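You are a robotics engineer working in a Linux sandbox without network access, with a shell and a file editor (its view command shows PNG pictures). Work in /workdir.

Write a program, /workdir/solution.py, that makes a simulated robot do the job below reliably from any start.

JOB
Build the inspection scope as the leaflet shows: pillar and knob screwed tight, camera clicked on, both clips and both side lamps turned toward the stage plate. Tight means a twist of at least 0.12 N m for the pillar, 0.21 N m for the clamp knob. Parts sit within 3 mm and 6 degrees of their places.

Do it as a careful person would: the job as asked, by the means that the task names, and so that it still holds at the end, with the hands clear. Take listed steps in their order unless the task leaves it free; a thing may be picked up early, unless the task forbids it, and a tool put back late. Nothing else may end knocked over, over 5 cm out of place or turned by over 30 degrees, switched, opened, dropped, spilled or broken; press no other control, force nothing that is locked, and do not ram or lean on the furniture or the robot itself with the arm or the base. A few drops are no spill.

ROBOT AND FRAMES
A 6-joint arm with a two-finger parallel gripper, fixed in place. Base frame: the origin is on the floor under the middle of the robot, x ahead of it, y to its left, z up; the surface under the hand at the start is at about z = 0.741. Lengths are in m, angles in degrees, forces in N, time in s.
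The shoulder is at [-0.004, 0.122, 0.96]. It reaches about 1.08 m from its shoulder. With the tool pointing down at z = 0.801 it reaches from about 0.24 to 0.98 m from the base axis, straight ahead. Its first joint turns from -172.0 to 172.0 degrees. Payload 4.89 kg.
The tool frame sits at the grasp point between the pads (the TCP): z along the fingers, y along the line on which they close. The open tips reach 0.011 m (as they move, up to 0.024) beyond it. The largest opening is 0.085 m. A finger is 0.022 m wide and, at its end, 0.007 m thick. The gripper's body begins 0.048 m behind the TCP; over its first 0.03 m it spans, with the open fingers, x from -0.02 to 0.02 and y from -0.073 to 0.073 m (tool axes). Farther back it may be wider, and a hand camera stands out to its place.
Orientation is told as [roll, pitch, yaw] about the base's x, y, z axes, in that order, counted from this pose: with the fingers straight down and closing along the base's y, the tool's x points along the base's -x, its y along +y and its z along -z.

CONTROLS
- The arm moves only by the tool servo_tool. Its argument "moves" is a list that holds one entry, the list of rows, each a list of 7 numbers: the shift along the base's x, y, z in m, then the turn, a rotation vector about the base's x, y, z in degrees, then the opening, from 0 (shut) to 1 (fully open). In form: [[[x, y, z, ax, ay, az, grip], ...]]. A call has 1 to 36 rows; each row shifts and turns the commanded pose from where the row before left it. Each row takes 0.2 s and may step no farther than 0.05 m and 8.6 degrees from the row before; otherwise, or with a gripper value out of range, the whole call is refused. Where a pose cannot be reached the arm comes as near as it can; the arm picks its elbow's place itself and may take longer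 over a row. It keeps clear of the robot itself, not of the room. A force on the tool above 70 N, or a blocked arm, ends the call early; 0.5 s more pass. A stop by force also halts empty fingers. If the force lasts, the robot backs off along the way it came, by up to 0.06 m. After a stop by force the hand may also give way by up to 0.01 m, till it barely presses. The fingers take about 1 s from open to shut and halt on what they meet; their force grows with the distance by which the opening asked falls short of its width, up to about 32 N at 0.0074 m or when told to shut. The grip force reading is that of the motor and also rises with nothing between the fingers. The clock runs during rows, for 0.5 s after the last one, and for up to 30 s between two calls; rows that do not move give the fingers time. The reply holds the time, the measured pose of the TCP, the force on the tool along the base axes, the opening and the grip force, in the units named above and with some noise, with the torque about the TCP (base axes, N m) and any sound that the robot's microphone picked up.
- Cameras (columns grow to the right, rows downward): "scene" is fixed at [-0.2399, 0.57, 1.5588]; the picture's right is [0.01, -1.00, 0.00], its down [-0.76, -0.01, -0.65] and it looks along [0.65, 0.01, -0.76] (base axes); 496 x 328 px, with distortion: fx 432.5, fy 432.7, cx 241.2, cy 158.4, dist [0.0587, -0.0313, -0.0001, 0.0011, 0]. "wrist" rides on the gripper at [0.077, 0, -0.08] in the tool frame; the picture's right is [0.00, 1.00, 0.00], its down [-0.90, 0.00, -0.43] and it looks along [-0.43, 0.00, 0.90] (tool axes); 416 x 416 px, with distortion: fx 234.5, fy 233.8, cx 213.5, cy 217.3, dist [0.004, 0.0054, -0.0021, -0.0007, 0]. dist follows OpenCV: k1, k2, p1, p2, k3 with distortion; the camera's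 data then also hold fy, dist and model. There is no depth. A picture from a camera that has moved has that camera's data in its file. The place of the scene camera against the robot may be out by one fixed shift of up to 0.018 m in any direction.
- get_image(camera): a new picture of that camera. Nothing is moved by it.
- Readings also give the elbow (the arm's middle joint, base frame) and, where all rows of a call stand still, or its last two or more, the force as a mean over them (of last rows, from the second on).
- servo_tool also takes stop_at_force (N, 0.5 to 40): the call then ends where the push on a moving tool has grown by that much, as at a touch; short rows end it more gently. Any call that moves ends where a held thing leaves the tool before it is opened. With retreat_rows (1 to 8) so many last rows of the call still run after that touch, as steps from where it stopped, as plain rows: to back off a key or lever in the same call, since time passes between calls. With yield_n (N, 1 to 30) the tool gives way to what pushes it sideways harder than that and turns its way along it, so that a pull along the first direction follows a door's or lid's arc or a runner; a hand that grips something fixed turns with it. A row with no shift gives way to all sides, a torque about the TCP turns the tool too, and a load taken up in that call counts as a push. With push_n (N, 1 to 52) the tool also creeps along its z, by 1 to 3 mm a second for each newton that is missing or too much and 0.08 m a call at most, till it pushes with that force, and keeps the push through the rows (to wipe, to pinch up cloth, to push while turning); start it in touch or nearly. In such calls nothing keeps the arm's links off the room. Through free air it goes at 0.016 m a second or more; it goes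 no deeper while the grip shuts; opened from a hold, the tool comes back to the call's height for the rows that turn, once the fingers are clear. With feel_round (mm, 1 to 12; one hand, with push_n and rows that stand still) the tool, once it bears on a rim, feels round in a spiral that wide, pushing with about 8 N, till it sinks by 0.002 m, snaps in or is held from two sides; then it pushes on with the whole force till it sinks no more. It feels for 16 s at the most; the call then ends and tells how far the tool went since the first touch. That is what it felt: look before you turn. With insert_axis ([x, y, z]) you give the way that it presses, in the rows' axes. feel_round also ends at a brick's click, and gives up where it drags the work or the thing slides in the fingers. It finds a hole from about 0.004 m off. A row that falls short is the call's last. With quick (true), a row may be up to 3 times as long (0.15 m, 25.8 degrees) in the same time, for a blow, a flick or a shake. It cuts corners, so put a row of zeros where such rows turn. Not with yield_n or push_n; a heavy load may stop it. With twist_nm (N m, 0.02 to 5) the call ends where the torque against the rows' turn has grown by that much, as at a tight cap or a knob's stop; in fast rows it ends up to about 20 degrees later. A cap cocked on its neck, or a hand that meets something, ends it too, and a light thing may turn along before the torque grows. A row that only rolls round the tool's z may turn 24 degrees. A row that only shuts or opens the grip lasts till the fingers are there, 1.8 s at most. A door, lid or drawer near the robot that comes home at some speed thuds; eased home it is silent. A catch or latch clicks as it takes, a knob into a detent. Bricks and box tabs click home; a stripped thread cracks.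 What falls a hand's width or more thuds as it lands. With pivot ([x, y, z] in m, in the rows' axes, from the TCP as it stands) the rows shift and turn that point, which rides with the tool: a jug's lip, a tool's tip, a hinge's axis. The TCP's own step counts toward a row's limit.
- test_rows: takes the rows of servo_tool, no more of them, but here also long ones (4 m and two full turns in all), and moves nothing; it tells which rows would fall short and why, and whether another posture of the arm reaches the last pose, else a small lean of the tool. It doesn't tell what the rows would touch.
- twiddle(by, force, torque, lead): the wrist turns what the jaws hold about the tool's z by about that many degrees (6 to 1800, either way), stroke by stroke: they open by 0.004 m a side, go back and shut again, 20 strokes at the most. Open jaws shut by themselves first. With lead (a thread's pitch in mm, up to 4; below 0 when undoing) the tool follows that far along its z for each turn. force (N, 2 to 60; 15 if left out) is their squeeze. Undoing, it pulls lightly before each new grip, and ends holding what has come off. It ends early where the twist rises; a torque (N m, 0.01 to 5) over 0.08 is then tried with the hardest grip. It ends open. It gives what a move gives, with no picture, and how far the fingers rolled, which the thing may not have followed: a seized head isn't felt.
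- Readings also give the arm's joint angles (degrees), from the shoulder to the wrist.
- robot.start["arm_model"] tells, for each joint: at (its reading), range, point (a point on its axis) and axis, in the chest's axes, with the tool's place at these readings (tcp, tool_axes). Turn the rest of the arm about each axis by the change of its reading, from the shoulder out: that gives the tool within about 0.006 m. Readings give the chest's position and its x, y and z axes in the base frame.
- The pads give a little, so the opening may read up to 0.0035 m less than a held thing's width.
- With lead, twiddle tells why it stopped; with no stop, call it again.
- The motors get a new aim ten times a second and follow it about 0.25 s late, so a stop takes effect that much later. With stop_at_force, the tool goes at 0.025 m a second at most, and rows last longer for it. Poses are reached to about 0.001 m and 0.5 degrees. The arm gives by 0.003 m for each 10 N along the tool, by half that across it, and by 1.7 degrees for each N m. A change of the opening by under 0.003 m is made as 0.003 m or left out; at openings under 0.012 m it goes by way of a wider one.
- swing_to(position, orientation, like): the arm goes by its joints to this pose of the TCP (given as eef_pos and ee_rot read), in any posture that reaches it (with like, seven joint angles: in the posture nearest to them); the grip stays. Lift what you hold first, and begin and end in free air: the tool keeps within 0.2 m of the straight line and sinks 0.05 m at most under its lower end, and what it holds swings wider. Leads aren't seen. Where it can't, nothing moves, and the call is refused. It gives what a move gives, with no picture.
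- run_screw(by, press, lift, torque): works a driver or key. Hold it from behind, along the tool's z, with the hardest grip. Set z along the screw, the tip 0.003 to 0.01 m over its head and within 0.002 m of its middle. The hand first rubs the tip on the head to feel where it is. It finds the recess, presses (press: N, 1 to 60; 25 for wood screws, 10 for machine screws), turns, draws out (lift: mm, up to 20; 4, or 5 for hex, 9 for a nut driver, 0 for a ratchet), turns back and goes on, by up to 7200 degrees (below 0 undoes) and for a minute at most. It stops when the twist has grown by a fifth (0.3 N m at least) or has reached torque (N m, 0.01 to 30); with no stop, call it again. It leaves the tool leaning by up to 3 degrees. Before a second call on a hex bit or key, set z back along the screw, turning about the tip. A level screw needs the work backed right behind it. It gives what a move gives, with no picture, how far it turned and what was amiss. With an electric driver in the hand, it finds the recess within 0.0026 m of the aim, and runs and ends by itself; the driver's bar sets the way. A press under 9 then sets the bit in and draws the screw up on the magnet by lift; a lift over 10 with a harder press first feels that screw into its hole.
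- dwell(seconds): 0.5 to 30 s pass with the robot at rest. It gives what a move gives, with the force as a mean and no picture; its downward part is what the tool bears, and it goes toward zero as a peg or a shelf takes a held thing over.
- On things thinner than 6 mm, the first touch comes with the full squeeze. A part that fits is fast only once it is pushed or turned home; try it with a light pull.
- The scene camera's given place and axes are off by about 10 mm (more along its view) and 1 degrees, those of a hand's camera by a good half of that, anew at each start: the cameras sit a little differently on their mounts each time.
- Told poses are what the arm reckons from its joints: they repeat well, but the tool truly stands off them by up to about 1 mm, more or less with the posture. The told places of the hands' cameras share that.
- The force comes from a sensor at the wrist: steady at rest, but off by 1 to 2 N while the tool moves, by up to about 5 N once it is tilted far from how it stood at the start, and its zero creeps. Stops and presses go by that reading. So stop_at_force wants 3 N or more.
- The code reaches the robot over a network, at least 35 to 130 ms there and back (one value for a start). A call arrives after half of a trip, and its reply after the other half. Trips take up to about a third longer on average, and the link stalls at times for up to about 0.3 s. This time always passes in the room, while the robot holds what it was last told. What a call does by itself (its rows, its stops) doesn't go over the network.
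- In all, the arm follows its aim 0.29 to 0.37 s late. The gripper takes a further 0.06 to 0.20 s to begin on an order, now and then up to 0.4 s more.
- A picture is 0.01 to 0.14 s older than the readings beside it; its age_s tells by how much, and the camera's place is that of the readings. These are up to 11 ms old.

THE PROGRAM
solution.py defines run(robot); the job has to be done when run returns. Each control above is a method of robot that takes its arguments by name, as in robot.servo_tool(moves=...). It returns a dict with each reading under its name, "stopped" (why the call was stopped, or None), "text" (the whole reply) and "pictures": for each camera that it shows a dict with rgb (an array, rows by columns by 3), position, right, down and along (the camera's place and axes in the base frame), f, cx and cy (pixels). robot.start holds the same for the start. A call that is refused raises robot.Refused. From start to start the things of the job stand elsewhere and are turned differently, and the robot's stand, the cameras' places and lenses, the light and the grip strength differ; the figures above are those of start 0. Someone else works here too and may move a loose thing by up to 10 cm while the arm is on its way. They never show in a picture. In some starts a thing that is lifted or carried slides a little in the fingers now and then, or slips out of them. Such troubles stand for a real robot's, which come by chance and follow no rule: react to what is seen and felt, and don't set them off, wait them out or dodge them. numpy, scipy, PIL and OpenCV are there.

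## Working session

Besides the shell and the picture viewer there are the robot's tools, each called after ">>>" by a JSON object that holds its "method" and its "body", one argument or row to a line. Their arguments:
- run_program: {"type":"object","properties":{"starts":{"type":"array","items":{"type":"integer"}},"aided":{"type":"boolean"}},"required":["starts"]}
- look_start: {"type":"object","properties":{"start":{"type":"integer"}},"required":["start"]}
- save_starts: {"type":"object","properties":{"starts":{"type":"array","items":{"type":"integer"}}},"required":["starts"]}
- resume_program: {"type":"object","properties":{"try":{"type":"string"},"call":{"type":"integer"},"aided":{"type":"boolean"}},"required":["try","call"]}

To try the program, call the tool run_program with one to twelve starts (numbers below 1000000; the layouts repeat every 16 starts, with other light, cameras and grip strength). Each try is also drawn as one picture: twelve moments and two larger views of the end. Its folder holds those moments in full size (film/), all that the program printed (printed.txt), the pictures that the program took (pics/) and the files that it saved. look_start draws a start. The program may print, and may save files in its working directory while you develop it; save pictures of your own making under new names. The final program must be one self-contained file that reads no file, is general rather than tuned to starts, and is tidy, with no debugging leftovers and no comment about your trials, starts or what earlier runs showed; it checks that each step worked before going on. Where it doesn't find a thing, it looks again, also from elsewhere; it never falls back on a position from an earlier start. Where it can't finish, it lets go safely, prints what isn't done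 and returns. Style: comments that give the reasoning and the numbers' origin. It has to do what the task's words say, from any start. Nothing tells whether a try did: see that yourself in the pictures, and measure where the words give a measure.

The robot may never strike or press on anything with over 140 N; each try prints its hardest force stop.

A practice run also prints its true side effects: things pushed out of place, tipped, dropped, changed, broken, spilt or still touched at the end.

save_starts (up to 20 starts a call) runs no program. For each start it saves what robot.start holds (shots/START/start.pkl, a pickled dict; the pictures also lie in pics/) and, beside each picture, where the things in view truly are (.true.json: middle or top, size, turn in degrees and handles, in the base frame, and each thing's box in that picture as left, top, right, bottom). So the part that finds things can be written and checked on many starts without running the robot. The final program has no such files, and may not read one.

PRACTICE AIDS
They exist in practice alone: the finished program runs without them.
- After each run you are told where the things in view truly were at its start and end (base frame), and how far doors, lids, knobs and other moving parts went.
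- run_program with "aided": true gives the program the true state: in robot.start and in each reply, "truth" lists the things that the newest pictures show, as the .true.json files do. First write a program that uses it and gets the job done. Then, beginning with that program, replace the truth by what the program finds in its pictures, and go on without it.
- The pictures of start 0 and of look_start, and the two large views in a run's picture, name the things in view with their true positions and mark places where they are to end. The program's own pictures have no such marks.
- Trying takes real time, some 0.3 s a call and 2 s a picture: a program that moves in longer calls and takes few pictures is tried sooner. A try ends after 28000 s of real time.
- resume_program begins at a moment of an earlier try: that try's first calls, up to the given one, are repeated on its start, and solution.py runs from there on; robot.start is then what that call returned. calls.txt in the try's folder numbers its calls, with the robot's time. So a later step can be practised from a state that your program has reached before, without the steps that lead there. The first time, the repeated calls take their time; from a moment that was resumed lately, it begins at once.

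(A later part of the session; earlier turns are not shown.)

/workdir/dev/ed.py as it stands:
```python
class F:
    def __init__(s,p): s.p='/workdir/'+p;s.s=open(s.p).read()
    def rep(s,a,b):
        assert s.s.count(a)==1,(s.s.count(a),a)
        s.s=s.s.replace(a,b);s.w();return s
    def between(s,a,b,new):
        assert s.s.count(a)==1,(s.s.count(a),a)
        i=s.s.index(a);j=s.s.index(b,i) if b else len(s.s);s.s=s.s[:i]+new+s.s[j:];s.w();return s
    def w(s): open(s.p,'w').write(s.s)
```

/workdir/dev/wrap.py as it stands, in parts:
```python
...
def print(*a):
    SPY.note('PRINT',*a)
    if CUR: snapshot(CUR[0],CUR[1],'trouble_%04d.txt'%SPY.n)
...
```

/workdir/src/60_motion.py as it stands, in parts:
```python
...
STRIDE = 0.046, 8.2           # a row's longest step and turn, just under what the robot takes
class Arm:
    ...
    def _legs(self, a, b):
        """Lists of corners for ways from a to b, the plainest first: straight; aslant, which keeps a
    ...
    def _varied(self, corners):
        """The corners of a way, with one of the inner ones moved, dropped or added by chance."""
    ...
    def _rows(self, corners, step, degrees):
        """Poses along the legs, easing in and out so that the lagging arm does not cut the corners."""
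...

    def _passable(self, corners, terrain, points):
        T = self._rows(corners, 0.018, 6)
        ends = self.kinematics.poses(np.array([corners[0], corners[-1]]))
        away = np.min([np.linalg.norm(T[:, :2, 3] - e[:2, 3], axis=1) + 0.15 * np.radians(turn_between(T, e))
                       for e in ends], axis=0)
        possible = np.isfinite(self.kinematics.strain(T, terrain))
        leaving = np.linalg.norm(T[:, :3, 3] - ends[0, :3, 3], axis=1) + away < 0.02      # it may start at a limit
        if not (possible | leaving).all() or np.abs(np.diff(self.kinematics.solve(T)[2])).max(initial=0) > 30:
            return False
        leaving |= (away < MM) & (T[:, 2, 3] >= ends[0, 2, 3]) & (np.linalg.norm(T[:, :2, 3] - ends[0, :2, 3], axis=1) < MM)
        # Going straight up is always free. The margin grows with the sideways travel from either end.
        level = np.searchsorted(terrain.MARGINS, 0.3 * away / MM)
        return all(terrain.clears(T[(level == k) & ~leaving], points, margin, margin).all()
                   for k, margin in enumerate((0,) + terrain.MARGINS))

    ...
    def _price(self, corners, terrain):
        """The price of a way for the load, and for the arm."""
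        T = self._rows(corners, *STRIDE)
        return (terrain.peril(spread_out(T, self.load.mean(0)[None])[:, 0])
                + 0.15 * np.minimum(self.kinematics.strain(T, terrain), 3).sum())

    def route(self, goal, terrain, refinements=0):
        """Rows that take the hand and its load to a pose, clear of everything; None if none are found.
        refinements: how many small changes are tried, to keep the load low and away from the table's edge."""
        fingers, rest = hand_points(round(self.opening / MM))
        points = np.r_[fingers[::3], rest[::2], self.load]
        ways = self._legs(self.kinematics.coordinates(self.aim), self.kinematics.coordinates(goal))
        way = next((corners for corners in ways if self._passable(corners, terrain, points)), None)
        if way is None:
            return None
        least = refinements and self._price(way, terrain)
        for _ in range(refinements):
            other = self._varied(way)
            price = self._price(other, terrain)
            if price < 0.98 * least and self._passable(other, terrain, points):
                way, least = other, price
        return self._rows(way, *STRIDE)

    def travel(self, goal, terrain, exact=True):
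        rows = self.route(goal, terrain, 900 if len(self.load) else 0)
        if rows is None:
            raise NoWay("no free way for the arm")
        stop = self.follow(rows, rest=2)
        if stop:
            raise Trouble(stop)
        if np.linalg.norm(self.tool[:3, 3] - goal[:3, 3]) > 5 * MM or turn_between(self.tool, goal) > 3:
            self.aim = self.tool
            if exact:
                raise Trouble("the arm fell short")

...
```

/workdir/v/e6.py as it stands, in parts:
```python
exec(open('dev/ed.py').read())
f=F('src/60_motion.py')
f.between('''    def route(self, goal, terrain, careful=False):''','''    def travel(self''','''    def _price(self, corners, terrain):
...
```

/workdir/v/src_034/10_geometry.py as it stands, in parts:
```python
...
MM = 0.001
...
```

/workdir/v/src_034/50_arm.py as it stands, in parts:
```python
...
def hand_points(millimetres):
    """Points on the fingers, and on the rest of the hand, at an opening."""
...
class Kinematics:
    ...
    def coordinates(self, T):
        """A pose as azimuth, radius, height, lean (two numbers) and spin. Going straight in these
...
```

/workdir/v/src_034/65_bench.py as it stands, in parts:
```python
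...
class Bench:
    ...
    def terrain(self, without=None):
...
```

```bash
cd /workdir; cat > v/e7.py <<'E'
exec(open('dev/ed.py').read())
f=F('src/60_motion.py')
f.rep("def _passable(self, corners, terrain, points):","def _passable(self, corners, terrain, points, growth=0.3):")
f.rep("np.searchsorted(terrain.MARGINS, 0.3 * away / MM)","np.searchsorted(terrain.MARGINS, growth * away / MM)")
f.rep('''        for _ in range(refinements):
            other = self._varied(way)''','''        for _ in range(refinements):                        # they creep up to the margins, so these grow twice as fast
            other = self._varied(way)''')
f.rep("self._passable(other, terrain, points):","self._passable(other, terrain, points, 0.6):")
E
python v/e7.py; (timeout 300 python dev/t52.py 032_start50,032_start52,028_start48,028_start34,032_start51,032_start53,032_start57 11,12 & timeout 300 python dev/t52.py 032_start52 0,1,2,3,4,6,7,8,9,10,13,14,15; wait)
```

```text
start52 pillar       [319. -23.] |  0.0s n38 peril 10.26 maxoff 0.15 h@6 277 hmax 277 |  1.6s n28 peril 6.37 maxoff 0.16 h@6 245 hmax 268
start50 lamp         [ 367. -105.] |  0.0s n47 peril 14.30 maxoff 0.37 h@6 179 hmax 182 |  2.0s n39 peril 9.10 maxoff 0.23 h@6 140 hmax 244
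start52 rod          [255. -23.] |  0.0s n15 peril 1.62 maxoff 0.02 h@6 140 hmax 157 |  1.2s n15 peril 1.62 maxoff 0.02 h@6 140 hmax 157
start52 plate        [-168. -180.] |  0.0s n13 peril 1.09 maxoff 0.02 h@6  91 hmax 106 |  1.3s n12 peril 0.97 maxoff 0.03 h@6 101 hmax 112
start50 lamp         [ -10. -250.] |  0.0s n34 peril 12.80 maxoff 0.47 h@6 220 hmax 243 |  1.5s n23 peril 6.08 maxoff 0.27 h@6 172 hmax 236
start52 lamp         [345. 111.] |  0.0s n41 peril 10.71 maxoff 0.38 h@6 210 hmax 242 |  2.3s n39 peril 6.62 maxoff 0.17 h@6 188 hmax 235
start52 lamp         [ 129. -145.] |  0.0s n31 peril 11.02 maxoff 0.39 h@6 228 hmax 242 |  2.1s n31 peril 5.94 maxoff 0.17 h@6 197 hmax 200
start48 lamp         [ 137. -327.] |  0.0s n28 peril 12.00 maxoff 0.73 h@6 172 hmax 193 |  1.7s n32 peril 4.96 maxoff 0.19 h@6 162 hmax 172
start48 lamp         [  92. -114.] |  0.0s n32 peril 9.16 maxoff 0.33 h@6 182 hmax 182 |  1.4s n22 peril 2.57 maxoff 0.07 h@6 154 hmax 176
start34 lamp         [ 366. -105.] |  0.0s n41 peril 5.04 maxoff 0.14 h@6  77 hmax  92 |  2.0s n42 peril 2.93 maxoff 0.06 h@6  62 hmax  81
start34 lamp         [-195. -220.] |  0.0s n17 peril 2.75 maxoff 0.10 h@6  58 hmax  72 |  1.5s n17 peril 2.53 maxoff 0.10 h@6  57 hmax  72
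start51 lamp         [-158. -219.] |  0.0s n12 peril 0.54 maxoff 0.00 h@6  51 hmax  57 |  1.2s n12 peril 0.54 maxoff 0.00 h@6  51 hmax  57
start51 lamp         [-160. -235.] |  0.0s n26 peril 4.07 maxoff 0.08 h@6  81 hmax 153 |  1.4s n25 peril 2.10 maxoff 0.02 h@6  72 hmax 122
start53 lamp         [ 165. -284.] |  0.0s n50 peril 20.16 maxoff 0.54 h@6 171 hmax 193 |  1.8s n51 peril 5.20 maxoff 0.17 h@6 137 hmax 149
start53 lamp         [ 208. -132.] |  0.0s n45 peril 14.62 maxoff 0.25 h@6 228 hmax 244 |  2.4s n52 peril 5.37 maxoff 0.05 h@6 171 hmax 209
start57 lamp         [-227. -210.] |  0.0s n73 peril 31.95 maxoff 0.43 h@6 227 hmax 303 |  2.0s n68 peril 11.93 maxoff 0.09 h@6 151 hmax 258
start57 lamp         [  39. -251.] |  0.0s n20 peril 3.72 maxoff 0.14 h@6  92 hmax  92 |  1.7s n20 peril 3.43 maxoff 0.12 h@6  92 hmax  93
start52 long sleeve  [222.  51.] |  0.0s n18 peril 3.17 maxoff 0.15 h@6 146 hmax 281 |  1.2s n16 peril 2.48 maxoff 0.10 h@6 154 hmax 257
start52 clip         [101. -75.] |  0.0s n28 peril 2.25 maxoff 0.03 h@6  79 hmax 117 |  1.5s n27 peril 1.84 maxoff 0.03 h@6  84 hmax 117
start52 ring lamp    [-198.    9.] |  0.0s n14 peril 2.10 maxoff 0.14 h@6 146 hmax 237 |  1.3s n14 peril 2.10 maxoff 0.14 h@6 146 hmax 237
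start52 short sleeve [-42.  67.] |  0.0s n13 peril 1.83 maxoff 0.08 h@6 202 hmax 215 |  1.0s n13 peril 1.83 maxoff 0.08 h@6 202 hmax 215
start52 lens arm     [-310.  -32.] |  0.0s n17 peril 2.29 maxoff 0.12 h@6 102 hmax 225 |  1.0s n17 peril 2.29 maxoff 0.12 h@6 102 hmax 225
start52 washer       [ 320. -232.] |  0.0s n46 peril 8.58 maxoff 0.10 h@6  71 hmax 231 |  1.6s n52 peril 4.49 maxoff 0.10 h@6  63 hmax 231
start52 knob         [  56. -271.] |  0.0s n25 peril 10.49 maxoff 0.53 h@6 215 hmax 215 |  1.1s n25 peril 10.49 maxoff 0.53 h@6 215 hmax 215
start52 lens         [  -9. -264.] |  0.0s n37 peril 19.24 maxoff 0.55 h@6 241 hmax 254 |  1.7s n34 peril 13.30 maxoff 0.40 h@6 243 hmax 256
start52 adapter      [167.  50.] |  0.0s n24 peril 6.20 maxoff 0.22 h@6 232 hmax 265 |  1.3s n19 peril 3.90 maxoff 0.20 h@6 190 hmax 262
start52 camera       [203. -75.] |  0.0s n29 peril 9.57 maxoff 0.25 h@6 229 hmax 284 |  1.3s n21 peril 5.25 maxoff 0.22 h@6 219 hmax 282
```

```bash
cd /workdir; cat > v/e8.py <<'E'
exec(open('dev/ed.py').read())
f=F('src/60_motion.py')
f.rep("def _passable(self, corners, terrain, points, growth=0.3):","def _passable(self, corners, terrain, points, growth):")
f.between('''    def route(self, goal, terrain, refinements=0):''','''    def travel(self''','''    def route(self, goal, terrain, refinements=0):
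        """Rows that take the hand and its load to a pose, clear of everything; None if none are found.
        refinements: how many small changes are tried, to keep the load low and away from the table's
        edge. They creep up to the margins, so for them the margins grow twice as fast."""
        fingers, rest = hand_points(round(self.opening / MM))
        points, growth = np.r_[fingers[::3], rest[::2], self.load], 0.6 if refinements else 0.3
        ways = self._legs(self.kinematics.coordinates(self.aim), self.kinematics.coordinates(goal))
        way = next((corners for corners in ways if self._passable(corners, terrain, points, growth)), None)
        if way is None:
            return self.route(goal, terrain) if refinements else None
        least = refinements and self._price(way, terrain)
        for _ in range(refinements):
            other = self._varied(way)
            price = self._price(other, terrain)
            if price < 0.98 * least and self._passable(other, terrain, points, growth):
                way, least = other, price
        return self._rows(way, *STRIDE)

''')
f.rep("900 if len(self.load) else 0","1200 if len(self.load) else 0")
E
python v/e8.py; sed -i 's/(0,900)/(0,1200)/' dev/t52.py; (timeout 300 python dev/t52.py 032_start50,032_start52,028_start48,028_start34,032_start51,032_start53,032_start57 11,12 & timeout 300 python dev/t52.py 032_start52 0,1,2,3,4,6,7,8,9,10,13,14,15; wait)
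```

```text
start52 pillar       [319. -23.] |  0.0s n38 peril 10.26 maxoff 0.15 h@6 277 hmax 277 |  2.0s n28 peril 6.37 maxoff 0.16 h@6 245 hmax 268
start50 lamp         [ 367. -105.] |  0.0s n47 peril 14.30 maxoff 0.37 h@6 179 hmax 182 |  2.5s n39 peril 9.10 maxoff 0.23 h@6 140 hmax 244
start52 rod          [255. -23.] |  0.0s n15 peril 1.62 maxoff 0.02 h@6 140 hmax 157 |  1.8s n15 peril 1.83 maxoff 0.03 h@6 154 hmax 168
start52 plate        [-168. -180.] |  0.0s n13 peril 1.09 maxoff 0.02 h@6  91 hmax 106 |  1.7s n12 peril 0.91 maxoff 0.02 h@6  95 hmax 104
start50 lamp         [ -10. -250.] |  0.0s n34 peril 12.80 maxoff 0.47 h@6 220 hmax 243 |  1.8s n23 peril 6.08 maxoff 0.27 h@6 172 hmax 236
start52 lamp         [345. 111.] |  0.0s n41 peril 10.71 maxoff 0.38 h@6 210 hmax 242 |  2.8s n38 peril 6.28 maxoff 0.17 h@6 186 hmax 235
start52 lamp         [ 129. -145.] |  0.0s n31 peril 11.02 maxoff 0.39 h@6 228 hmax 242 |  2.5s n31 peril 5.94 maxoff 0.17 h@6 197 hmax 200
start48 lamp         [ 137. -327.] |  0.0s n28 peril 12.00 maxoff 0.73 h@6 172 hmax 193 |  2.0s n32 peril 4.96 maxoff 0.19 h@6 162 hmax 172
start48 lamp         [  92. -114.] |  0.0s n32 peril 9.16 maxoff 0.33 h@6 182 hmax 182 |  1.8s n22 peril 2.57 maxoff 0.07 h@6 154 hmax 176
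start34 lamp         [ 366. -105.] |  0.0s n41 peril 5.04 maxoff 0.14 h@6  77 hmax  92 |  2.5s n42 peril 2.82 maxoff 0.05 h@6  62 hmax  74
start34 lamp         [-195. -220.] |  0.0s n17 peril 2.75 maxoff 0.10 h@6  58 hmax  72 |  1.7s n17 peril 2.33 maxoff 0.08 h@6  54 hmax  63
start51 lamp         [-158. -219.] |  0.0s n12 peril 0.54 maxoff 0.00 h@6  51 hmax  57 |  1.5s n12 peril 0.61 maxoff 0.01 h@6  60 hmax  62
start51 lamp         [-160. -235.] |  0.0s n26 peril 4.07 maxoff 0.08 h@6  81 hmax 153 |  1.9s n33 peril 2.66 maxoff 0.06 h@6 117 hmax 121
start53 lamp         [ 165. -284.] |  0.0s n50 peril 20.16 maxoff 0.54 h@6 171 hmax 193 |  2.1s n51 peril 5.09 maxoff 0.17 h@6 137 hmax 142
start53 lamp         [ 208. -132.] |  0.0s n45 peril 14.62 maxoff 0.25 h@6 228 hmax 244 |  2.8s n52 peril 5.37 maxoff 0.05 h@6 171 hmax 209
start52 long sleeve  [222.  51.] |  0.0s n18 peril 3.17 maxoff 0.15 h@6 146 hmax 281 |  1.5s n16 peril 2.41 maxoff 0.10 h@6 151 hmax 249
start57 lamp         [-227. -210.] |  0.0s n73 peril 31.95 maxoff 0.43 h@6 227 hmax 303 |  2.2s n75 peril 9.88 maxoff 0.09 h@6 144 hmax 258
start52 clip         [101. -75.] |  0.0s n28 peril 2.25 maxoff 0.03 h@6  79 hmax 117 |  1.8s n26 peril 1.70 maxoff 0.02 h@6  84 hmax 111
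start52 ring lamp    [-198.    9.] |  0.0s n14 peril 2.10 maxoff 0.14 h@6 146 hmax 237 |  1.7s n16 peril 2.71 maxoff 0.16 h@6 139 hmax 257
start57 lamp         [  39. -251.] |  0.0s n20 peril 3.72 maxoff 0.14 h@6  92 hmax  92 |  1.9s n19 peril 3.20 maxoff 0.12 h@6  92 hmax  93
start52 short sleeve [-42.  67.] |  0.0s n13 peril 1.83 maxoff 0.08 h@6 202 hmax 215 |  1.6s n14 peril 2.08 maxoff 0.09 h@6 202 hmax 232
start52 lens arm     [-310.  -32.] |  0.0s n17 peril 2.29 maxoff 0.12 h@6 102 hmax 225 |  1.6s n19 peril 2.11 maxoff 0.10 h@6  72 hmax 225
start52 washer       [ 320. -232.] |  0.0s n46 peril 8.58 maxoff 0.10 h@6  71 hmax 231 |  2.0s n52 peril 4.49 maxoff 0.10 h@6  63 hmax 231
start52 knob         [  56. -271.] |  0.0s n25 peril 10.49 maxoff 0.53 h@6 215 hmax 215 |  1.9s n26 peril 5.80 maxoff 0.14 h@6 182 hmax 235
start52 lens         [  -9. -264.] |  0.0s n37 peril 19.24 maxoff 0.55 h@6 241 hmax 254 |  2.1s n33 peril 12.27 maxoff 0.33 h@6 225 hmax 254
start52 adapter      [167.  50.] |  0.0s n24 peril 6.20 maxoff 0.22 h@6 232 hmax 265 |  1.6s n19 peril 3.90 maxoff 0.20 h@6 190 hmax 262
start52 camera       [203. -75.] |  0.0s n29 peril 9.57 maxoff 0.25 h@6 229 hmax 284 |  1.6s n21 peril 5.25 maxoff 0.22 h@6 219 hmax 282
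```

```bash
cd /workdir; cat src/*.py > solution.py; python -m py_compile solution.py && python dev/undef.py solution.py | grep -v "unused local"; cp solution.py v/solution_034.py; python - <<'E'
import re
s=open('/workdir/solution.py').read()
print(max(len(l) for l in s.split('\n')), [l for l in s.split('\n') if re.search(r'_detours|careful|SPY',l)])
E
```

```text
unused globals ['run']
unused attrs set() {'__init__'}
138 []
```

>>> {"method": "run_program", "body": {
  "starts": [70,71,72,73,74,75,76,77,78,79]
}}

```text
start 70: the program ran to its end; ended at 1880 s after 741 calls; force stops 0; side effects: none; picture: runs/034_start70/film.png
truly, at the start (base frame, m): scope base middle [0.534, 0.539, 0.76], turned -43.0 degrees; stage plate middle [0.251, 0.673, 0.746], turned -171.0 degrees; stage clip middle [0.699, 0.589, 0.75], turned -125.0 degrees; side lamp middle [0.693, 0.419, 0.754], turned 70.0 degrees; stage clip middle [0.831, 0.261, 0.748], turned 29.0 degrees; side lamp middle [0.507, 0.307, 0.749], turned -163.0 degrees; guide rod middle [0.78, 0.416, 0.813], turned -45.0 degrees; long sleeve middle [0.758, 0.375, 0.777], turned 159.0 degrees; short sleeve middle [0.76, 0.196, 0.756], turned -59.0 degrees; ring lamp middle [0.479, 0.711, 0.751], turned -45.0 degrees; lens arm middle [0.394, 0.859, 0.753], turned 17.0 degrees; top washer middle [0.677, 0.222, 0.757], turned -45.0 degrees; zoom lens middle [0.369, 0.477, 0.789], turned -28.0 degrees; camera adapter middle [0.464, 0.397, 0.762], turned 112.0 degrees; pillar middle [0.826, 0.371, 0.821], turned -45.0 degrees; clamp knob middle [0.684, 0.133, 0.755], turned 111.0 degrees
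truly, at the end (base frame, m): scope base middle [0.534, 0.539, 0.76], turned -42.0 degrees; stage plate middle [0.519, 0.523, 0.76], turned 27.0 degrees; side lamp middle [0.502, 0.59, 0.792], turned -76.0 degrees; stage clip middle [0.493, 0.546, 0.767], turned -44.0 degrees; side lamp middle [0.588, 0.513, 0.793], turned 172.0 degrees; guide rod middle [0.593, 0.604, 0.822], turned -115.0 degrees; long sleeve middle [0.572, 0.582, 0.786], turned -117.0 degrees; short sleeve middle [0.572, 0.582, 0.849], turned 15.0 degrees; ring lamp middle [0.547, 0.553, 0.825], turned -42.0 degrees; lens arm middle [0.551, 0.557, 0.875], turned -42.0 degrees; top washer middle [0.573, 0.582, 0.889], turned 28.0 degrees; zoom lens middle [0.52, 0.522, 0.884], turned -44.0 degrees; camera adapter middle [0.52, 0.522, 0.933], turned 53.0 degrees; clamp knob middle [0.572, 0.582, 0.905], turned 166.0 degrees; video camera middle [0.52, 0.522, 0.972], turned -42.0 degrees
The scope is built.

start 71: the program ran to its end; ended at 1924 s after 783 calls; force stops 0; side effects: none; picture: runs/034_start71/film.png
truly, at the start (base frame, m): scope base middle [0.75, 0.014, 0.76], turned -90.0 degrees; stage plate middle [0.778, 0.279, 0.746], turned 98.0 degrees; stage clip middle [0.522, -0.114, 0.75], turned 67.0 degrees; side lamp middle [0.897, -0.11, 0.749], turned 69.0 degrees; stage clip middle [0.575, -0.053, 0.75], turned 146.0 degrees; side lamp middle [0.73, -0.255, 0.754], turned -134.0 degrees; guide rod middle [0.796, -0.258, 0.813], turned -90.0 degrees; long sleeve middle [0.494, -0.3, 0.772], turned 97.0 degrees; short sleeve middle [0.624, -0.201, 0.762], turned -1.0 degrees; ring lamp middle [0.753, 0.186, 0.751], turned -86.0 degrees; lens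 arm middle [0.571, 0.355, 0.753], turned 75.0 degrees; top washer middle [0.586, -0.322, 0.757], turned -90.0 degrees; zoom lens middle [0.614, 0.176, 0.789], turned -22.0 degrees; camera adapter middle [0.958, -0.306, 0.762], turned -77.0 degrees; pillar middle [0.796, -0.322, 0.821], turned -90.0 degrees; clamp knob middle [0.729, -0.396, 0.755], turned 50.0 degrees
truly, at the end (base frame, m): scope base middle [0.75, 0.014, 0.76], turned -90.0 degrees; stage plate middle [0.727, 0.015, 0.76], turned 46.0 degrees; stage clip middle [0.728, 0.048, 0.767], turned -90.0 degrees; side lamp middle [0.766, 0.072, 0.793], turned -124.0 degrees; stage clip middle [0.728, -0.021, 0.767], turned 91.0 degrees; side lamp middle [0.768, -0.043, 0.793], turned 123.0 degrees; guide rod middle [0.838, 0.015, 0.822], turned 86.0 degrees; long sleeve middle [0.808, 0.015, 0.786], turned -122.0 degrees; short sleeve middle [0.808, 0.014, 0.849], turned -137.0 degrees; ring lamp middle [0.769, 0.015, 0.825], turned -91.0 degrees; lens arm middle [0.775, 0.015, 0.875], turned -90.0 degrees; top washer middle [0.809, 0.015, 0.889], turned -9.0 degrees; zoom lens middle [0.728, 0.015, 0.884], turned 125.0 degrees; camera adapter middle [0.728, 0.015, 0.933], turned -104.0 degrees; clamp knob middle [0.808, 0.015, 0.905], turned -75.0 degrees; video camera middle [0.728, 0.015, 0.972], turned -90.0 degrees
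lens arm: stopped in row 6: the held thing left the tool; the commanded pose is now the measured one
The scope is built.

start 72: the program ran to its end; ended at 2140 s after 818 calls; force stops 0; side effects: none; picture: runs/034_start72/film.png
truly, at the start (base frame, m): scope base middle [0.514, 0.669, 0.76], turned -47.0 degrees; stage plate middle [0.437, 0.921, 0.746], turned 93.0 degrees; stage clip middle [0.417, 0.548, 0.75], turned 123.0 degrees; side lamp middle [0.701, 0.614, 0.752], turned 105.0 degrees; stage clip middle [0.581, 0.504, 0.755], turned -95.0 degrees; side lamp middle [0.468, 0.373, 0.747], turned 15.0 degrees; guide rod middle [0.745, 0.522, 0.813], turned -45.0 degrees; long sleeve middle [0.31, 0.631, 0.772], turned 48.0 degrees; short sleeve middle [0.572, 0.303, 0.757], turned -68.0 degrees; ring lamp middle [0.362, 0.79, 0.751], turned -54.0 degrees; lens arm middle [0.207, 0.808, 0.753], turned -27.0 degrees; top washer middle [0.642, 0.328, 0.757], turned -45.0 degrees; zoom lens middle [0.33, 0.542, 0.789], turned -28.0 degrees; camera adapter middle [0.617, 0.433, 0.767], turned -40.0 degrees; pillar middle [0.791, 0.477, 0.821], turned -45.0 degrees; clamp knob middle [0.778, 0.591, 0.755], turned 72.0 degrees
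truly, at the end (base frame, m): scope base middle [0.514, 0.669, 0.76], turned -47.0 degrees; stage plate middle [0.498, 0.655, 0.76], turned 6.0 degrees; stage clip middle [0.522, 0.629, 0.767], turned 134.0 degrees; side lamp middle [0.487, 0.723, 0.793], turned -80.0 degrees; stage clip middle [0.474, 0.679, 0.767], turned -48.0 degrees; guide rod middle [0.579, 0.729, 0.822], turned 8.0 degrees; long sleeve middle [0.557, 0.709, 0.786], turned 162.0 degrees; short sleeve middle [0.556, 0.709, 0.849], turned 156.0 degrees; ring lamp middle [0.528, 0.683, 0.825], turned -48.0 degrees; lens arm middle [0.532, 0.686, 0.875], turned -47.0 degrees; top washer middle [0.557, 0.709, 0.889], turned 14.0 degrees; zoom lens middle [0.497, 0.654, 0.884], turned 7.0 degrees; camera adapter middle [0.497, 0.654, 0.933], turned -125.0 degrees; clamp knob middle [0.556, 0.709, 0.905], turned -64.0 degrees; video camera middle [0.497, 0.654, 0.972], turned -47.0 degrees
The scope is built.

start 73: the program ran to its end; ended at 2040 s after 833 calls; force stops 0; side effects: none; picture: runs/034_start73/film.png
truly, at the start (base frame, m): scope base middle [0.509, 0.523, 0.76], turned -45.0 degrees; stage plate middle [0.207, 0.622, 0.746], turned 71.0 degrees; stage clip middle [0.362, 0.37, 0.75], turned -143.0 degrees; side lamp middle [0.272, 0.588, 0.749], turned 114.0 degrees; stage clip middle [0.527, 0.242, 0.75], turned -5.0 degrees; side lamp middle [0.432, 0.372, 0.749], turned 146.0 degrees; guide rod middle [0.761, 0.382, 0.813], turned -41.0 degrees; long sleeve middle [0.697, 0.433, 0.777], turned -81.0 degrees; short sleeve middle [0.836, 0.431, 0.757], turned 166.0 degrees; ring lamp middle [0.406, 0.669, 0.751], turned -19.0 degrees; lens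 arm middle [0.317, 0.832, 0.753], turned -84.0 degrees; top washer middle [0.671, 0.181, 0.757], turned -41.0 degrees; zoom lens middle [0.289, 0.475, 0.789], turned -80.0 degrees; camera adapter middle [0.522, 0.288, 0.767], turned -75.0 degrees; pillar middle [0.809, 0.34, 0.821], turned -41.0 degrees; clamp knob middle [0.714, 0.322, 0.76], turned -170.0 degrees
truly, at the end (base frame, m): scope base middle [0.509, 0.523, 0.76], turned -45.0 degrees; stage plate middle [0.493, 0.508, 0.76], turned -74.0 degrees; stage clip middle [0.518, 0.483, 0.767], turned 135.0 degrees; side lamp middle [0.48, 0.574, 0.792], turned -81.0 degrees; stage clip middle [0.469, 0.533, 0.767], turned -45.0 degrees; side lamp middle [0.56, 0.495, 0.792], turned 170.0 degrees; guide rod middle [0.571, 0.586, 0.822], turned -122.0 degrees; long sleeve middle [0.55, 0.564, 0.786], turned 17.0 degrees; short sleeve middle [0.55, 0.564, 0.849], turned -30.0 degrees; ring lamp middle [0.523, 0.537, 0.825], turned -45.0 degrees; lens arm middle [0.527, 0.541, 0.875], turned -45.0 degrees; top washer middle [0.551, 0.565, 0.889], turned -180.0 degrees; zoom lens middle [0.494, 0.508, 0.884], turned -38.0 degrees; camera adapter middle [0.494, 0.508, 0.933], turned 15.0 degrees; clamp knob middle [0.55, 0.564, 0.905], turned -88.0 degrees; video camera middle [0.494, 0.508, 0.973], turned -45.0 degrees
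lamp: stopped in row 8: the held thing left the tool; the commanded pose is now the measured one
The scope is built.

start 74: the program ran to its end; ended at 2921 s after 1192 calls; force stops 0; side effects: none; picture: runs/034_start74/film.png
truly, at the start (base frame, m): scope base middle [0.488, 0.695, 0.76], turned -41.0 degrees; stage plate middle [0.292, 0.633, 0.746], turned 101.0 degrees; stage clip middle [0.472, 0.376, 0.749], turned -158.0 degrees; side lamp middle [0.68, 0.346, 0.749], turned 142.0 degrees; stage clip middle [0.444, 0.48, 0.752], turned 10.0 degrees; side lamp middle [0.691, 0.652, 0.752], turned 75.0 degrees; guide rod middle [0.71, 0.557, 0.813], turned -45.0 degrees; long sleeve middle [0.722, 0.439, 0.777], turned 108.0 degrees; short sleeve middle [0.649, 0.543, 0.762], turned 68.0 degrees; ring lamp middle [0.35, 0.791, 0.751], turned -50.0 degrees; lens arm middle [0.315, 0.92, 0.753], turned -26.0 degrees; top washer middle [0.607, 0.363, 0.757], turned -45.0 degrees; zoom lens middle [0.198, 0.769, 0.789], turned 103.0 degrees; camera adapter middle [0.374, 0.543, 0.762], turned -174.0 degrees; pillar middle [0.755, 0.512, 0.821], turned -45.0 degrees; clamp knob middle [0.602, 0.486, 0.76], turned 131.0 degrees
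truly, at the end (base frame, m): scope base middle [0.488, 0.695, 0.76], turned -41.0 degrees; stage plate middle [0.474, 0.678, 0.76], turned -42.0 degrees; stage clip middle [0.448, 0.701, 0.767], turned -41.0 degrees; side lamp middle [0.541, 0.669, 0.792], turned 173.0 degrees; stage clip middle [0.5, 0.655, 0.767], turned 139.0 degrees; side lamp middle [0.457, 0.744, 0.792], turned -76.0 degrees; guide rod middle [0.547, 0.761, 0.822], turned 8.0 degrees; long sleeve middle [0.527, 0.738, 0.786], turned -176.0 degrees; short sleeve middle [0.527, 0.738, 0.849], turned -65.0 degrees; ring lamp middle [0.502, 0.708, 0.825], turned -40.0 degrees; lens arm middle [0.505, 0.712, 0.875], turned -40.0 degrees; top washer middle [0.527, 0.739, 0.889], turned 110.0 degrees; zoom lens middle [0.475, 0.677, 0.884], turned -15.0 degrees; camera adapter middle [0.475, 0.677, 0.933], turned -87.0 degrees; clamp knob middle [0.527, 0.738, 0.905], turned -155.0 degrees; video camera middle [0.475, 0.676, 0.972], turned -40.0 degrees
knob: things have moved
The arms could not be clamped quite straight.
lamp: it has shifted in the fingers
lamp: stopped in row 6: the held thing left the tool; the commanded pose is now the measured one
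adapter: stopped in row 18: the held thing left the tool; the commanded pose is now the measured one
The scope is built.

start 75: the program ran to its end; ended at 586 s after 210 calls; force stops 0; side effects: none; picture: runs/034_start75/film.png
truly, at the start (base frame, m): scope base middle [0.412, 0.624, 0.76], turned -39.0 degrees; stage plate middle [0.143, 0.61, 0.746], turned 46.0 degrees; stage clip middle [0.454, 0.313, 0.75], turned 103.0 degrees; side lamp middle [0.2, 0.585, 0.749], turned -146.0 degrees; stage clip middle [0.752, 0.543, 0.75], turned -139.0 degrees; side lamp middle [0.294, 0.482, 0.749], turned 13.0 degrees; guide rod middle [0.639, 0.486, 0.813], turned -45.0 degrees; long sleeve middle [0.419, 0.826, 0.772], turned -157.0 degrees; short sleeve middle [0.637, 0.584, 0.757], turned 61.0 degrees; ring lamp middle [0.266, 0.875, 0.751], turned -155.0 degrees; lens arm middle [0.086, 0.768, 0.753], turned -20.0 degrees; top washer middle [0.536, 0.293, 0.757], turned -45.0 degrees; zoom lens middle [0.177, 0.698, 0.789], turned -120.0 degrees; camera adapter middle [0.559, 0.349, 0.767], turned 19.0 degrees; pillar middle [0.684, 0.441, 0.821], turned -45.0 degrees; clamp knob middle [0.473, 0.404, 0.76], turned 173.0 degrees
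truly, at the end (base frame, m): scope base middle [0.411, 0.624, 0.76], turned -39.0 degrees; stage plate middle [0.143, 0.61, 0.746], turned 46.0 degrees; stage clip middle [0.454, 0.313, 0.75], turned 103.0 degrees; side lamp middle [0.2, 0.585, 0.749], turned -146.0 degrees; stage clip middle [0.752, 0.543, 0.75], turned -139.0 degrees; side lamp middle [0.294, 0.482, 0.749], turned 13.0 degrees; guide rod middle [0.528, 0.615, 0.746], turned -28.0 degrees; long sleeve middle [0.419, 0.826, 0.772], turned -157.0 degrees; short sleeve middle [0.279, 0.721, 0.757], turned 126.0 degrees; ring lamp middle [0.266, 0.875, 0.751], turned -155.0 degrees; lens arm middle [0.086, 0.768, 0.753], turned -20.0 degrees; top washer middle [0.536, 0.293, 0.757], turned -45.0 degrees; zoom lens middle [0.177, 0.698, 0.789], turned -120.0 degrees; camera adapter middle [0.559, 0.349, 0.767], turned 19.0 degrees; pillar middle [0.448, 0.669, 0.83], turned 87.0 degrees; clamp knob middle [0.473, 0.404, 0.76], turned 173.0 degrees
rod: stopped in row 16: the held thing left the tool; the commanded pose is now the measured one
rod: stopped in row 14: the held thing left the tool; the commanded pose is now the measured one
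rod: the grasp missed
Not done: rod, plate, long sleeve, clip, clip, ring lamp, short sleeve, lens arm, washer, knob, lamp, lamp, lens, adapter, camera (there is no way to take the rod).

start 76: the program ran to its end; ended at 2415 s after 1123 calls; force stops 0; side effects: none; picture: runs/034_start76/film.png
truly, at the start (base frame, m): scope base middle [0.593, 0.678, 0.76], turned -54.0 degrees; stage plate middle [0.497, 0.491, 0.746], turned -133.0 degrees; side lamp middle [0.749, 0.25, 0.747], turned 111.0 degrees; stage clip middle [0.441, 0.598, 0.75], turned 134.0 degrees; side lamp middle [0.775, 0.321, 0.75], turned -76.0 degrees; guide rod middle [0.781, 0.486, 0.813], turned -45.0 degrees; long sleeve middle [0.868, 0.574, 0.772], turned -117.0 degrees; short sleeve middle [0.54, 0.309, 0.757], turned 23.0 degrees; ring lamp middle [0.4, 0.753, 0.751], turned -55.0 degrees; lens arm middle [0.392, 0.935, 0.753], turned 163.0 degrees; top washer middle [0.677, 0.293, 0.757], turned -45.0 degrees; zoom lens middle [0.318, 0.599, 0.789], turned 15.0 degrees; pillar middle [0.826, 0.441, 0.821], turned -45.0 degrees; clamp knob middle [0.402, 0.486, 0.755], turned -44.0 degrees; video camera middle [0.654, 0.45, 0.77], turned 115.0 degrees
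truly, at the end (base frame, m): scope base middle [0.593, 0.678, 0.76], turned -54.0 degrees; stage plate middle [0.575, 0.664, 0.76], turned 42.0 degrees; stage clip middle [0.555, 0.693, 0.767], turned -53.0 degrees; side lamp middle [0.573, 0.732, 0.792], turned -87.0 degrees; stage clip middle [0.596, 0.637, 0.767], turned 126.0 degrees; guide rod middle [0.664, 0.73, 0.822], turned -20.0 degrees; long sleeve middle [0.64, 0.712, 0.786], turned -110.0 degrees; short sleeve middle [0.64, 0.712, 0.849], turned -113.0 degrees; ring lamp middle [0.609, 0.689, 0.825], turned -53.0 degrees; lens arm middle [0.613, 0.693, 0.875], turned -54.0 degrees; top washer middle [0.64, 0.712, 0.889], turned 15.0 degrees; zoom lens middle [0.575, 0.665, 0.884], turned 77.0 degrees; camera adapter middle [0.575, 0.665, 0.933], turned 73.0 degrees; clamp knob middle [0.64, 0.712, 0.905], turned 19.0 degrees; video camera middle [0.575, 0.665, 0.972], turned -54.0 degrees
The scope is built.

start 77: the program ran to its end; ended at 1864 s after 763 calls; force stops 0; side effects: none; picture: runs/034_start77/film.png
truly, at the start (base frame, m): scope base middle [0.476, 0.613, 0.76], turned -47.0 degrees; stage plate middle [0.311, 0.96, 0.746], turned -89.0 degrees; stage clip middle [0.407, 0.456, 0.75], turned -91.0 degrees; side lamp middle [0.53, 0.79, 0.749], turned 82.0 degrees; stage clip middle [0.47, 0.349, 0.75], turned 119.0 degrees; side lamp middle [0.718, 0.597, 0.749], turned -159.0 degrees; guide rod middle [0.71, 0.486, 0.813], turned -45.0 degrees; long sleeve middle [0.725, 0.406, 0.777], turned 133.0 degrees; short sleeve middle [0.76, 0.356, 0.757], turned 29.0 degrees; ring lamp middle [0.325, 0.748, 0.751], turned -18.0 degrees; lens arm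 middle [0.137, 0.798, 0.753], turned 127.0 degrees; top washer middle [0.607, 0.293, 0.757], turned -45.0 degrees; zoom lens middle [0.328, 0.523, 0.789], turned 20.0 degrees; camera adapter middle [0.829, 0.461, 0.758], turned 120.0 degrees; pillar middle [0.755, 0.441, 0.821], turned -45.0 degrees; clamp knob middle [0.588, 0.447, 0.76], turned -169.0 degrees
truly, at the end (base frame, m): scope base middle [0.476, 0.613, 0.76], turned -47.0 degrees; stage plate middle [0.46, 0.598, 0.76], turned -166.0 degrees; stage clip middle [0.436, 0.623, 0.767], turned -47.0 degrees; side lamp middle [0.449, 0.665, 0.792], turned -80.0 degrees; stage clip middle [0.484, 0.573, 0.767], turned 133.0 degrees; side lamp middle [0.529, 0.583, 0.793], turned 166.0 degrees; guide rod middle [0.54, 0.674, 0.822], turned -92.0 degrees; long sleeve middle [0.518, 0.653, 0.786], turned -108.0 degrees; short sleeve middle [0.518, 0.653, 0.849], turned 145.0 degrees; ring lamp middle [0.49, 0.627, 0.825], turned -47.0 degrees; lens arm middle [0.494, 0.63, 0.875], turned -47.0 degrees; top washer middle [0.519, 0.653, 0.889], turned 138.0 degrees; zoom lens middle [0.461, 0.599, 0.884], turned -6.0 degrees; camera adapter middle [0.461, 0.599, 0.933], turned -10.0 degrees; clamp knob middle [0.518, 0.653, 0.905], turned 133.0 degrees; video camera middle [0.46, 0.599, 0.972], turned -46.0 degrees
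lens arm: things have moved
The scope is built.

start 78: the program ran to its end; ended at 2444 s after 984 calls; force stops 0; side effects: none; picture: runs/034_start78/film.png
truly, at the start (base frame, m): scope base middle [0.512, 0.585, 0.76], turned -46.0 degrees; stage plate middle [0.392, 0.47, 0.746], turned -45.0 degrees; stage clip middle [0.458, 0.36, 0.75], turned -13.0 degrees; side lamp middle [0.212, 0.616, 0.749], turned 159.0 degrees; stage clip middle [0.296, 0.463, 0.745], turned 133.0 degrees; side lamp middle [0.647, 0.322, 0.754], turned -53.0 degrees; guide rod middle [0.753, 0.458, 0.813], turned -41.0 degrees; long sleeve middle [0.601, 0.47, 0.777], turned 115.0 degrees; short sleeve middle [0.828, 0.539, 0.757], turned 137.0 degrees; ring lamp middle [0.372, 0.704, 0.751], turned 174.0 degrees; lens arm middle [0.24, 0.839, 0.753], turned 9.0 degrees; top washer middle [0.664, 0.257, 0.757], turned -41.0 degrees; zoom lens middle [0.193, 0.711, 0.789], turned -152.0 degrees; camera adapter middle [0.755, 0.574, 0.762], turned -132.0 degrees; pillar middle [0.802, 0.416, 0.821], turned -41.0 degrees; clamp knob middle [0.704, 0.339, 0.76], turned -86.0 degrees
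truly, at the end (base frame, m): scope base middle [0.512, 0.585, 0.76], turned -46.0 degrees; stage plate middle [0.496, 0.569, 0.76], turned -90.0 degrees; stage clip middle [0.52, 0.544, 0.767], turned 134.0 degrees; side lamp middle [0.485, 0.637, 0.792], turned -78.0 degrees; stage clip middle [0.472, 0.594, 0.767], turned -47.0 degrees; side lamp middle [0.564, 0.554, 0.793], turned 172.0 degrees; guide rod middle [0.576, 0.645, 0.822], turned -170.0 degrees; long sleeve middle [0.554, 0.624, 0.786], turned -63.0 degrees; short sleeve middle [0.554, 0.624, 0.849], turned 75.0 degrees; ring lamp middle [0.526, 0.598, 0.825], turned -46.0 degrees; lens arm middle [0.53, 0.602, 0.875], turned -47.0 degrees; top washer middle [0.555, 0.624, 0.889], turned -2.0 degrees; zoom lens middle [0.496, 0.57, 0.884], turned 157.0 degrees; camera adapter middle [0.496, 0.57, 0.933], turned -125.0 degrees; clamp knob middle [0.554, 0.625, 0.905], turned 168.0 degrees; video camera middle [0.496, 0.57, 0.972], turned -47.0 degrees
lens: stopped in row 7: the held thing left the tool; the commanded pose is now the measured one
camera: stopped in row 6: the held thing left the tool; the commanded pose is now the measured one
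The scope is built.

start 79: the program ran to its end; ended at 2063 s after 788 calls; force stops 0; side effects: none; picture: runs/034_start79/film.png
truly, at the start (base frame, m): scope base middle [0.365, 0.676, 0.76], turned 132.0 degrees; stage plate middle [0.124, 0.831, 0.746], turned -42.0 degrees; stage clip middle [0.729, 0.464, 0.749], turned -23.0 degrees; side lamp middle [0.563, 0.71, 0.749], turned 31.0 degrees; stage clip middle [0.474, 0.345, 0.75], turned 12.0 degrees; side lamp middle [0.349, 0.449, 0.748], turned -64.0 degrees; guide rod middle [0.639, 0.557, 0.813], turned -45.0 degrees; long sleeve middle [0.526, 0.777, 0.772], turned 35.0 degrees; short sleeve middle [0.525, 0.287, 0.757], turned 1.0 degrees; ring lamp middle [0.271, 0.801, 0.751], turned -50.0 degrees; lens arm middle [0.199, 0.922, 0.753], turned -166.0 degrees; top washer middle [0.536, 0.363, 0.757], turned -45.0 degrees; zoom lens middle [0.102, 0.741, 0.789], turned -26.0 degrees; camera adapter middle [0.564, 0.559, 0.767], turned -21.0 degrees; pillar middle [0.684, 0.512, 0.821], turned -45.0 degrees; clamp knob middle [0.708, 0.624, 0.755], turned -79.0 degrees
truly, at the end (base frame, m): scope base middle [0.365, 0.676, 0.76], turned 132.0 degrees; stage plate middle [0.381, 0.69, 0.76], turned 103.0 degrees; stage clip middle [0.405, 0.664, 0.767], turned 132.0 degrees; side lamp middle [0.313, 0.707, 0.793], turned -15.0 degrees; stage clip middle [0.358, 0.716, 0.767], turned -48.0 degrees; side lamp middle [0.39, 0.623, 0.792], turned 99.0 degrees; guide rod middle [0.3, 0.617, 0.822], turned -113.0 degrees; long sleeve middle [0.322, 0.637, 0.786], turned -139.0 degrees; short sleeve middle [0.322, 0.637, 0.849], turned -107.0 degrees; ring lamp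 middle [0.351, 0.662, 0.825], turned 131.0 degrees; lens arm middle [0.347, 0.659, 0.875], turned 132.0 degrees; top washer middle [0.321, 0.637, 0.889], turned -161.0 degrees; zoom lens middle [0.382, 0.69, 0.884], turned 99.0 degrees; camera adapter middle [0.382, 0.69, 0.933], turned -157.0 degrees; clamp knob middle [0.322, 0.637, 0.905], turned -5.0 degrees; video camera middle [0.382, 0.69, 0.973], turned 132.0 degrees
The scope is built.
```

```bash
cd /workdir; cat src/*.py | diff - solution.py && diff solution.py v/solution_034.py && echo same; wc -l solution.py; ls runs | tail -12; ls runs/034_start75; tail -40 runs/034_start75/printed.txt
```

```text
same
2655 solution.py
033_start68
033_start69
034_start70
034_start71
034_start72
034_start73
034_start74
034_start75
034_start76
034_start77
034_start78
034_start79
calls.txt
film
film.png
pics
printed.txt
solution.py
rod: stopped in row 16: the held thing left the tool; the commanded pose is now the measured one
rod: stopped in row 14: the held thing left the tool; the commanded pose is now the measured one
rod: the grasp missed
Not done: rod, plate, long sleeve, clip, clip, ring lamp, short sleeve, lens arm, washer, knob, lamp, lamp, lens, adapter, camera (there is no way to take the rod).
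```

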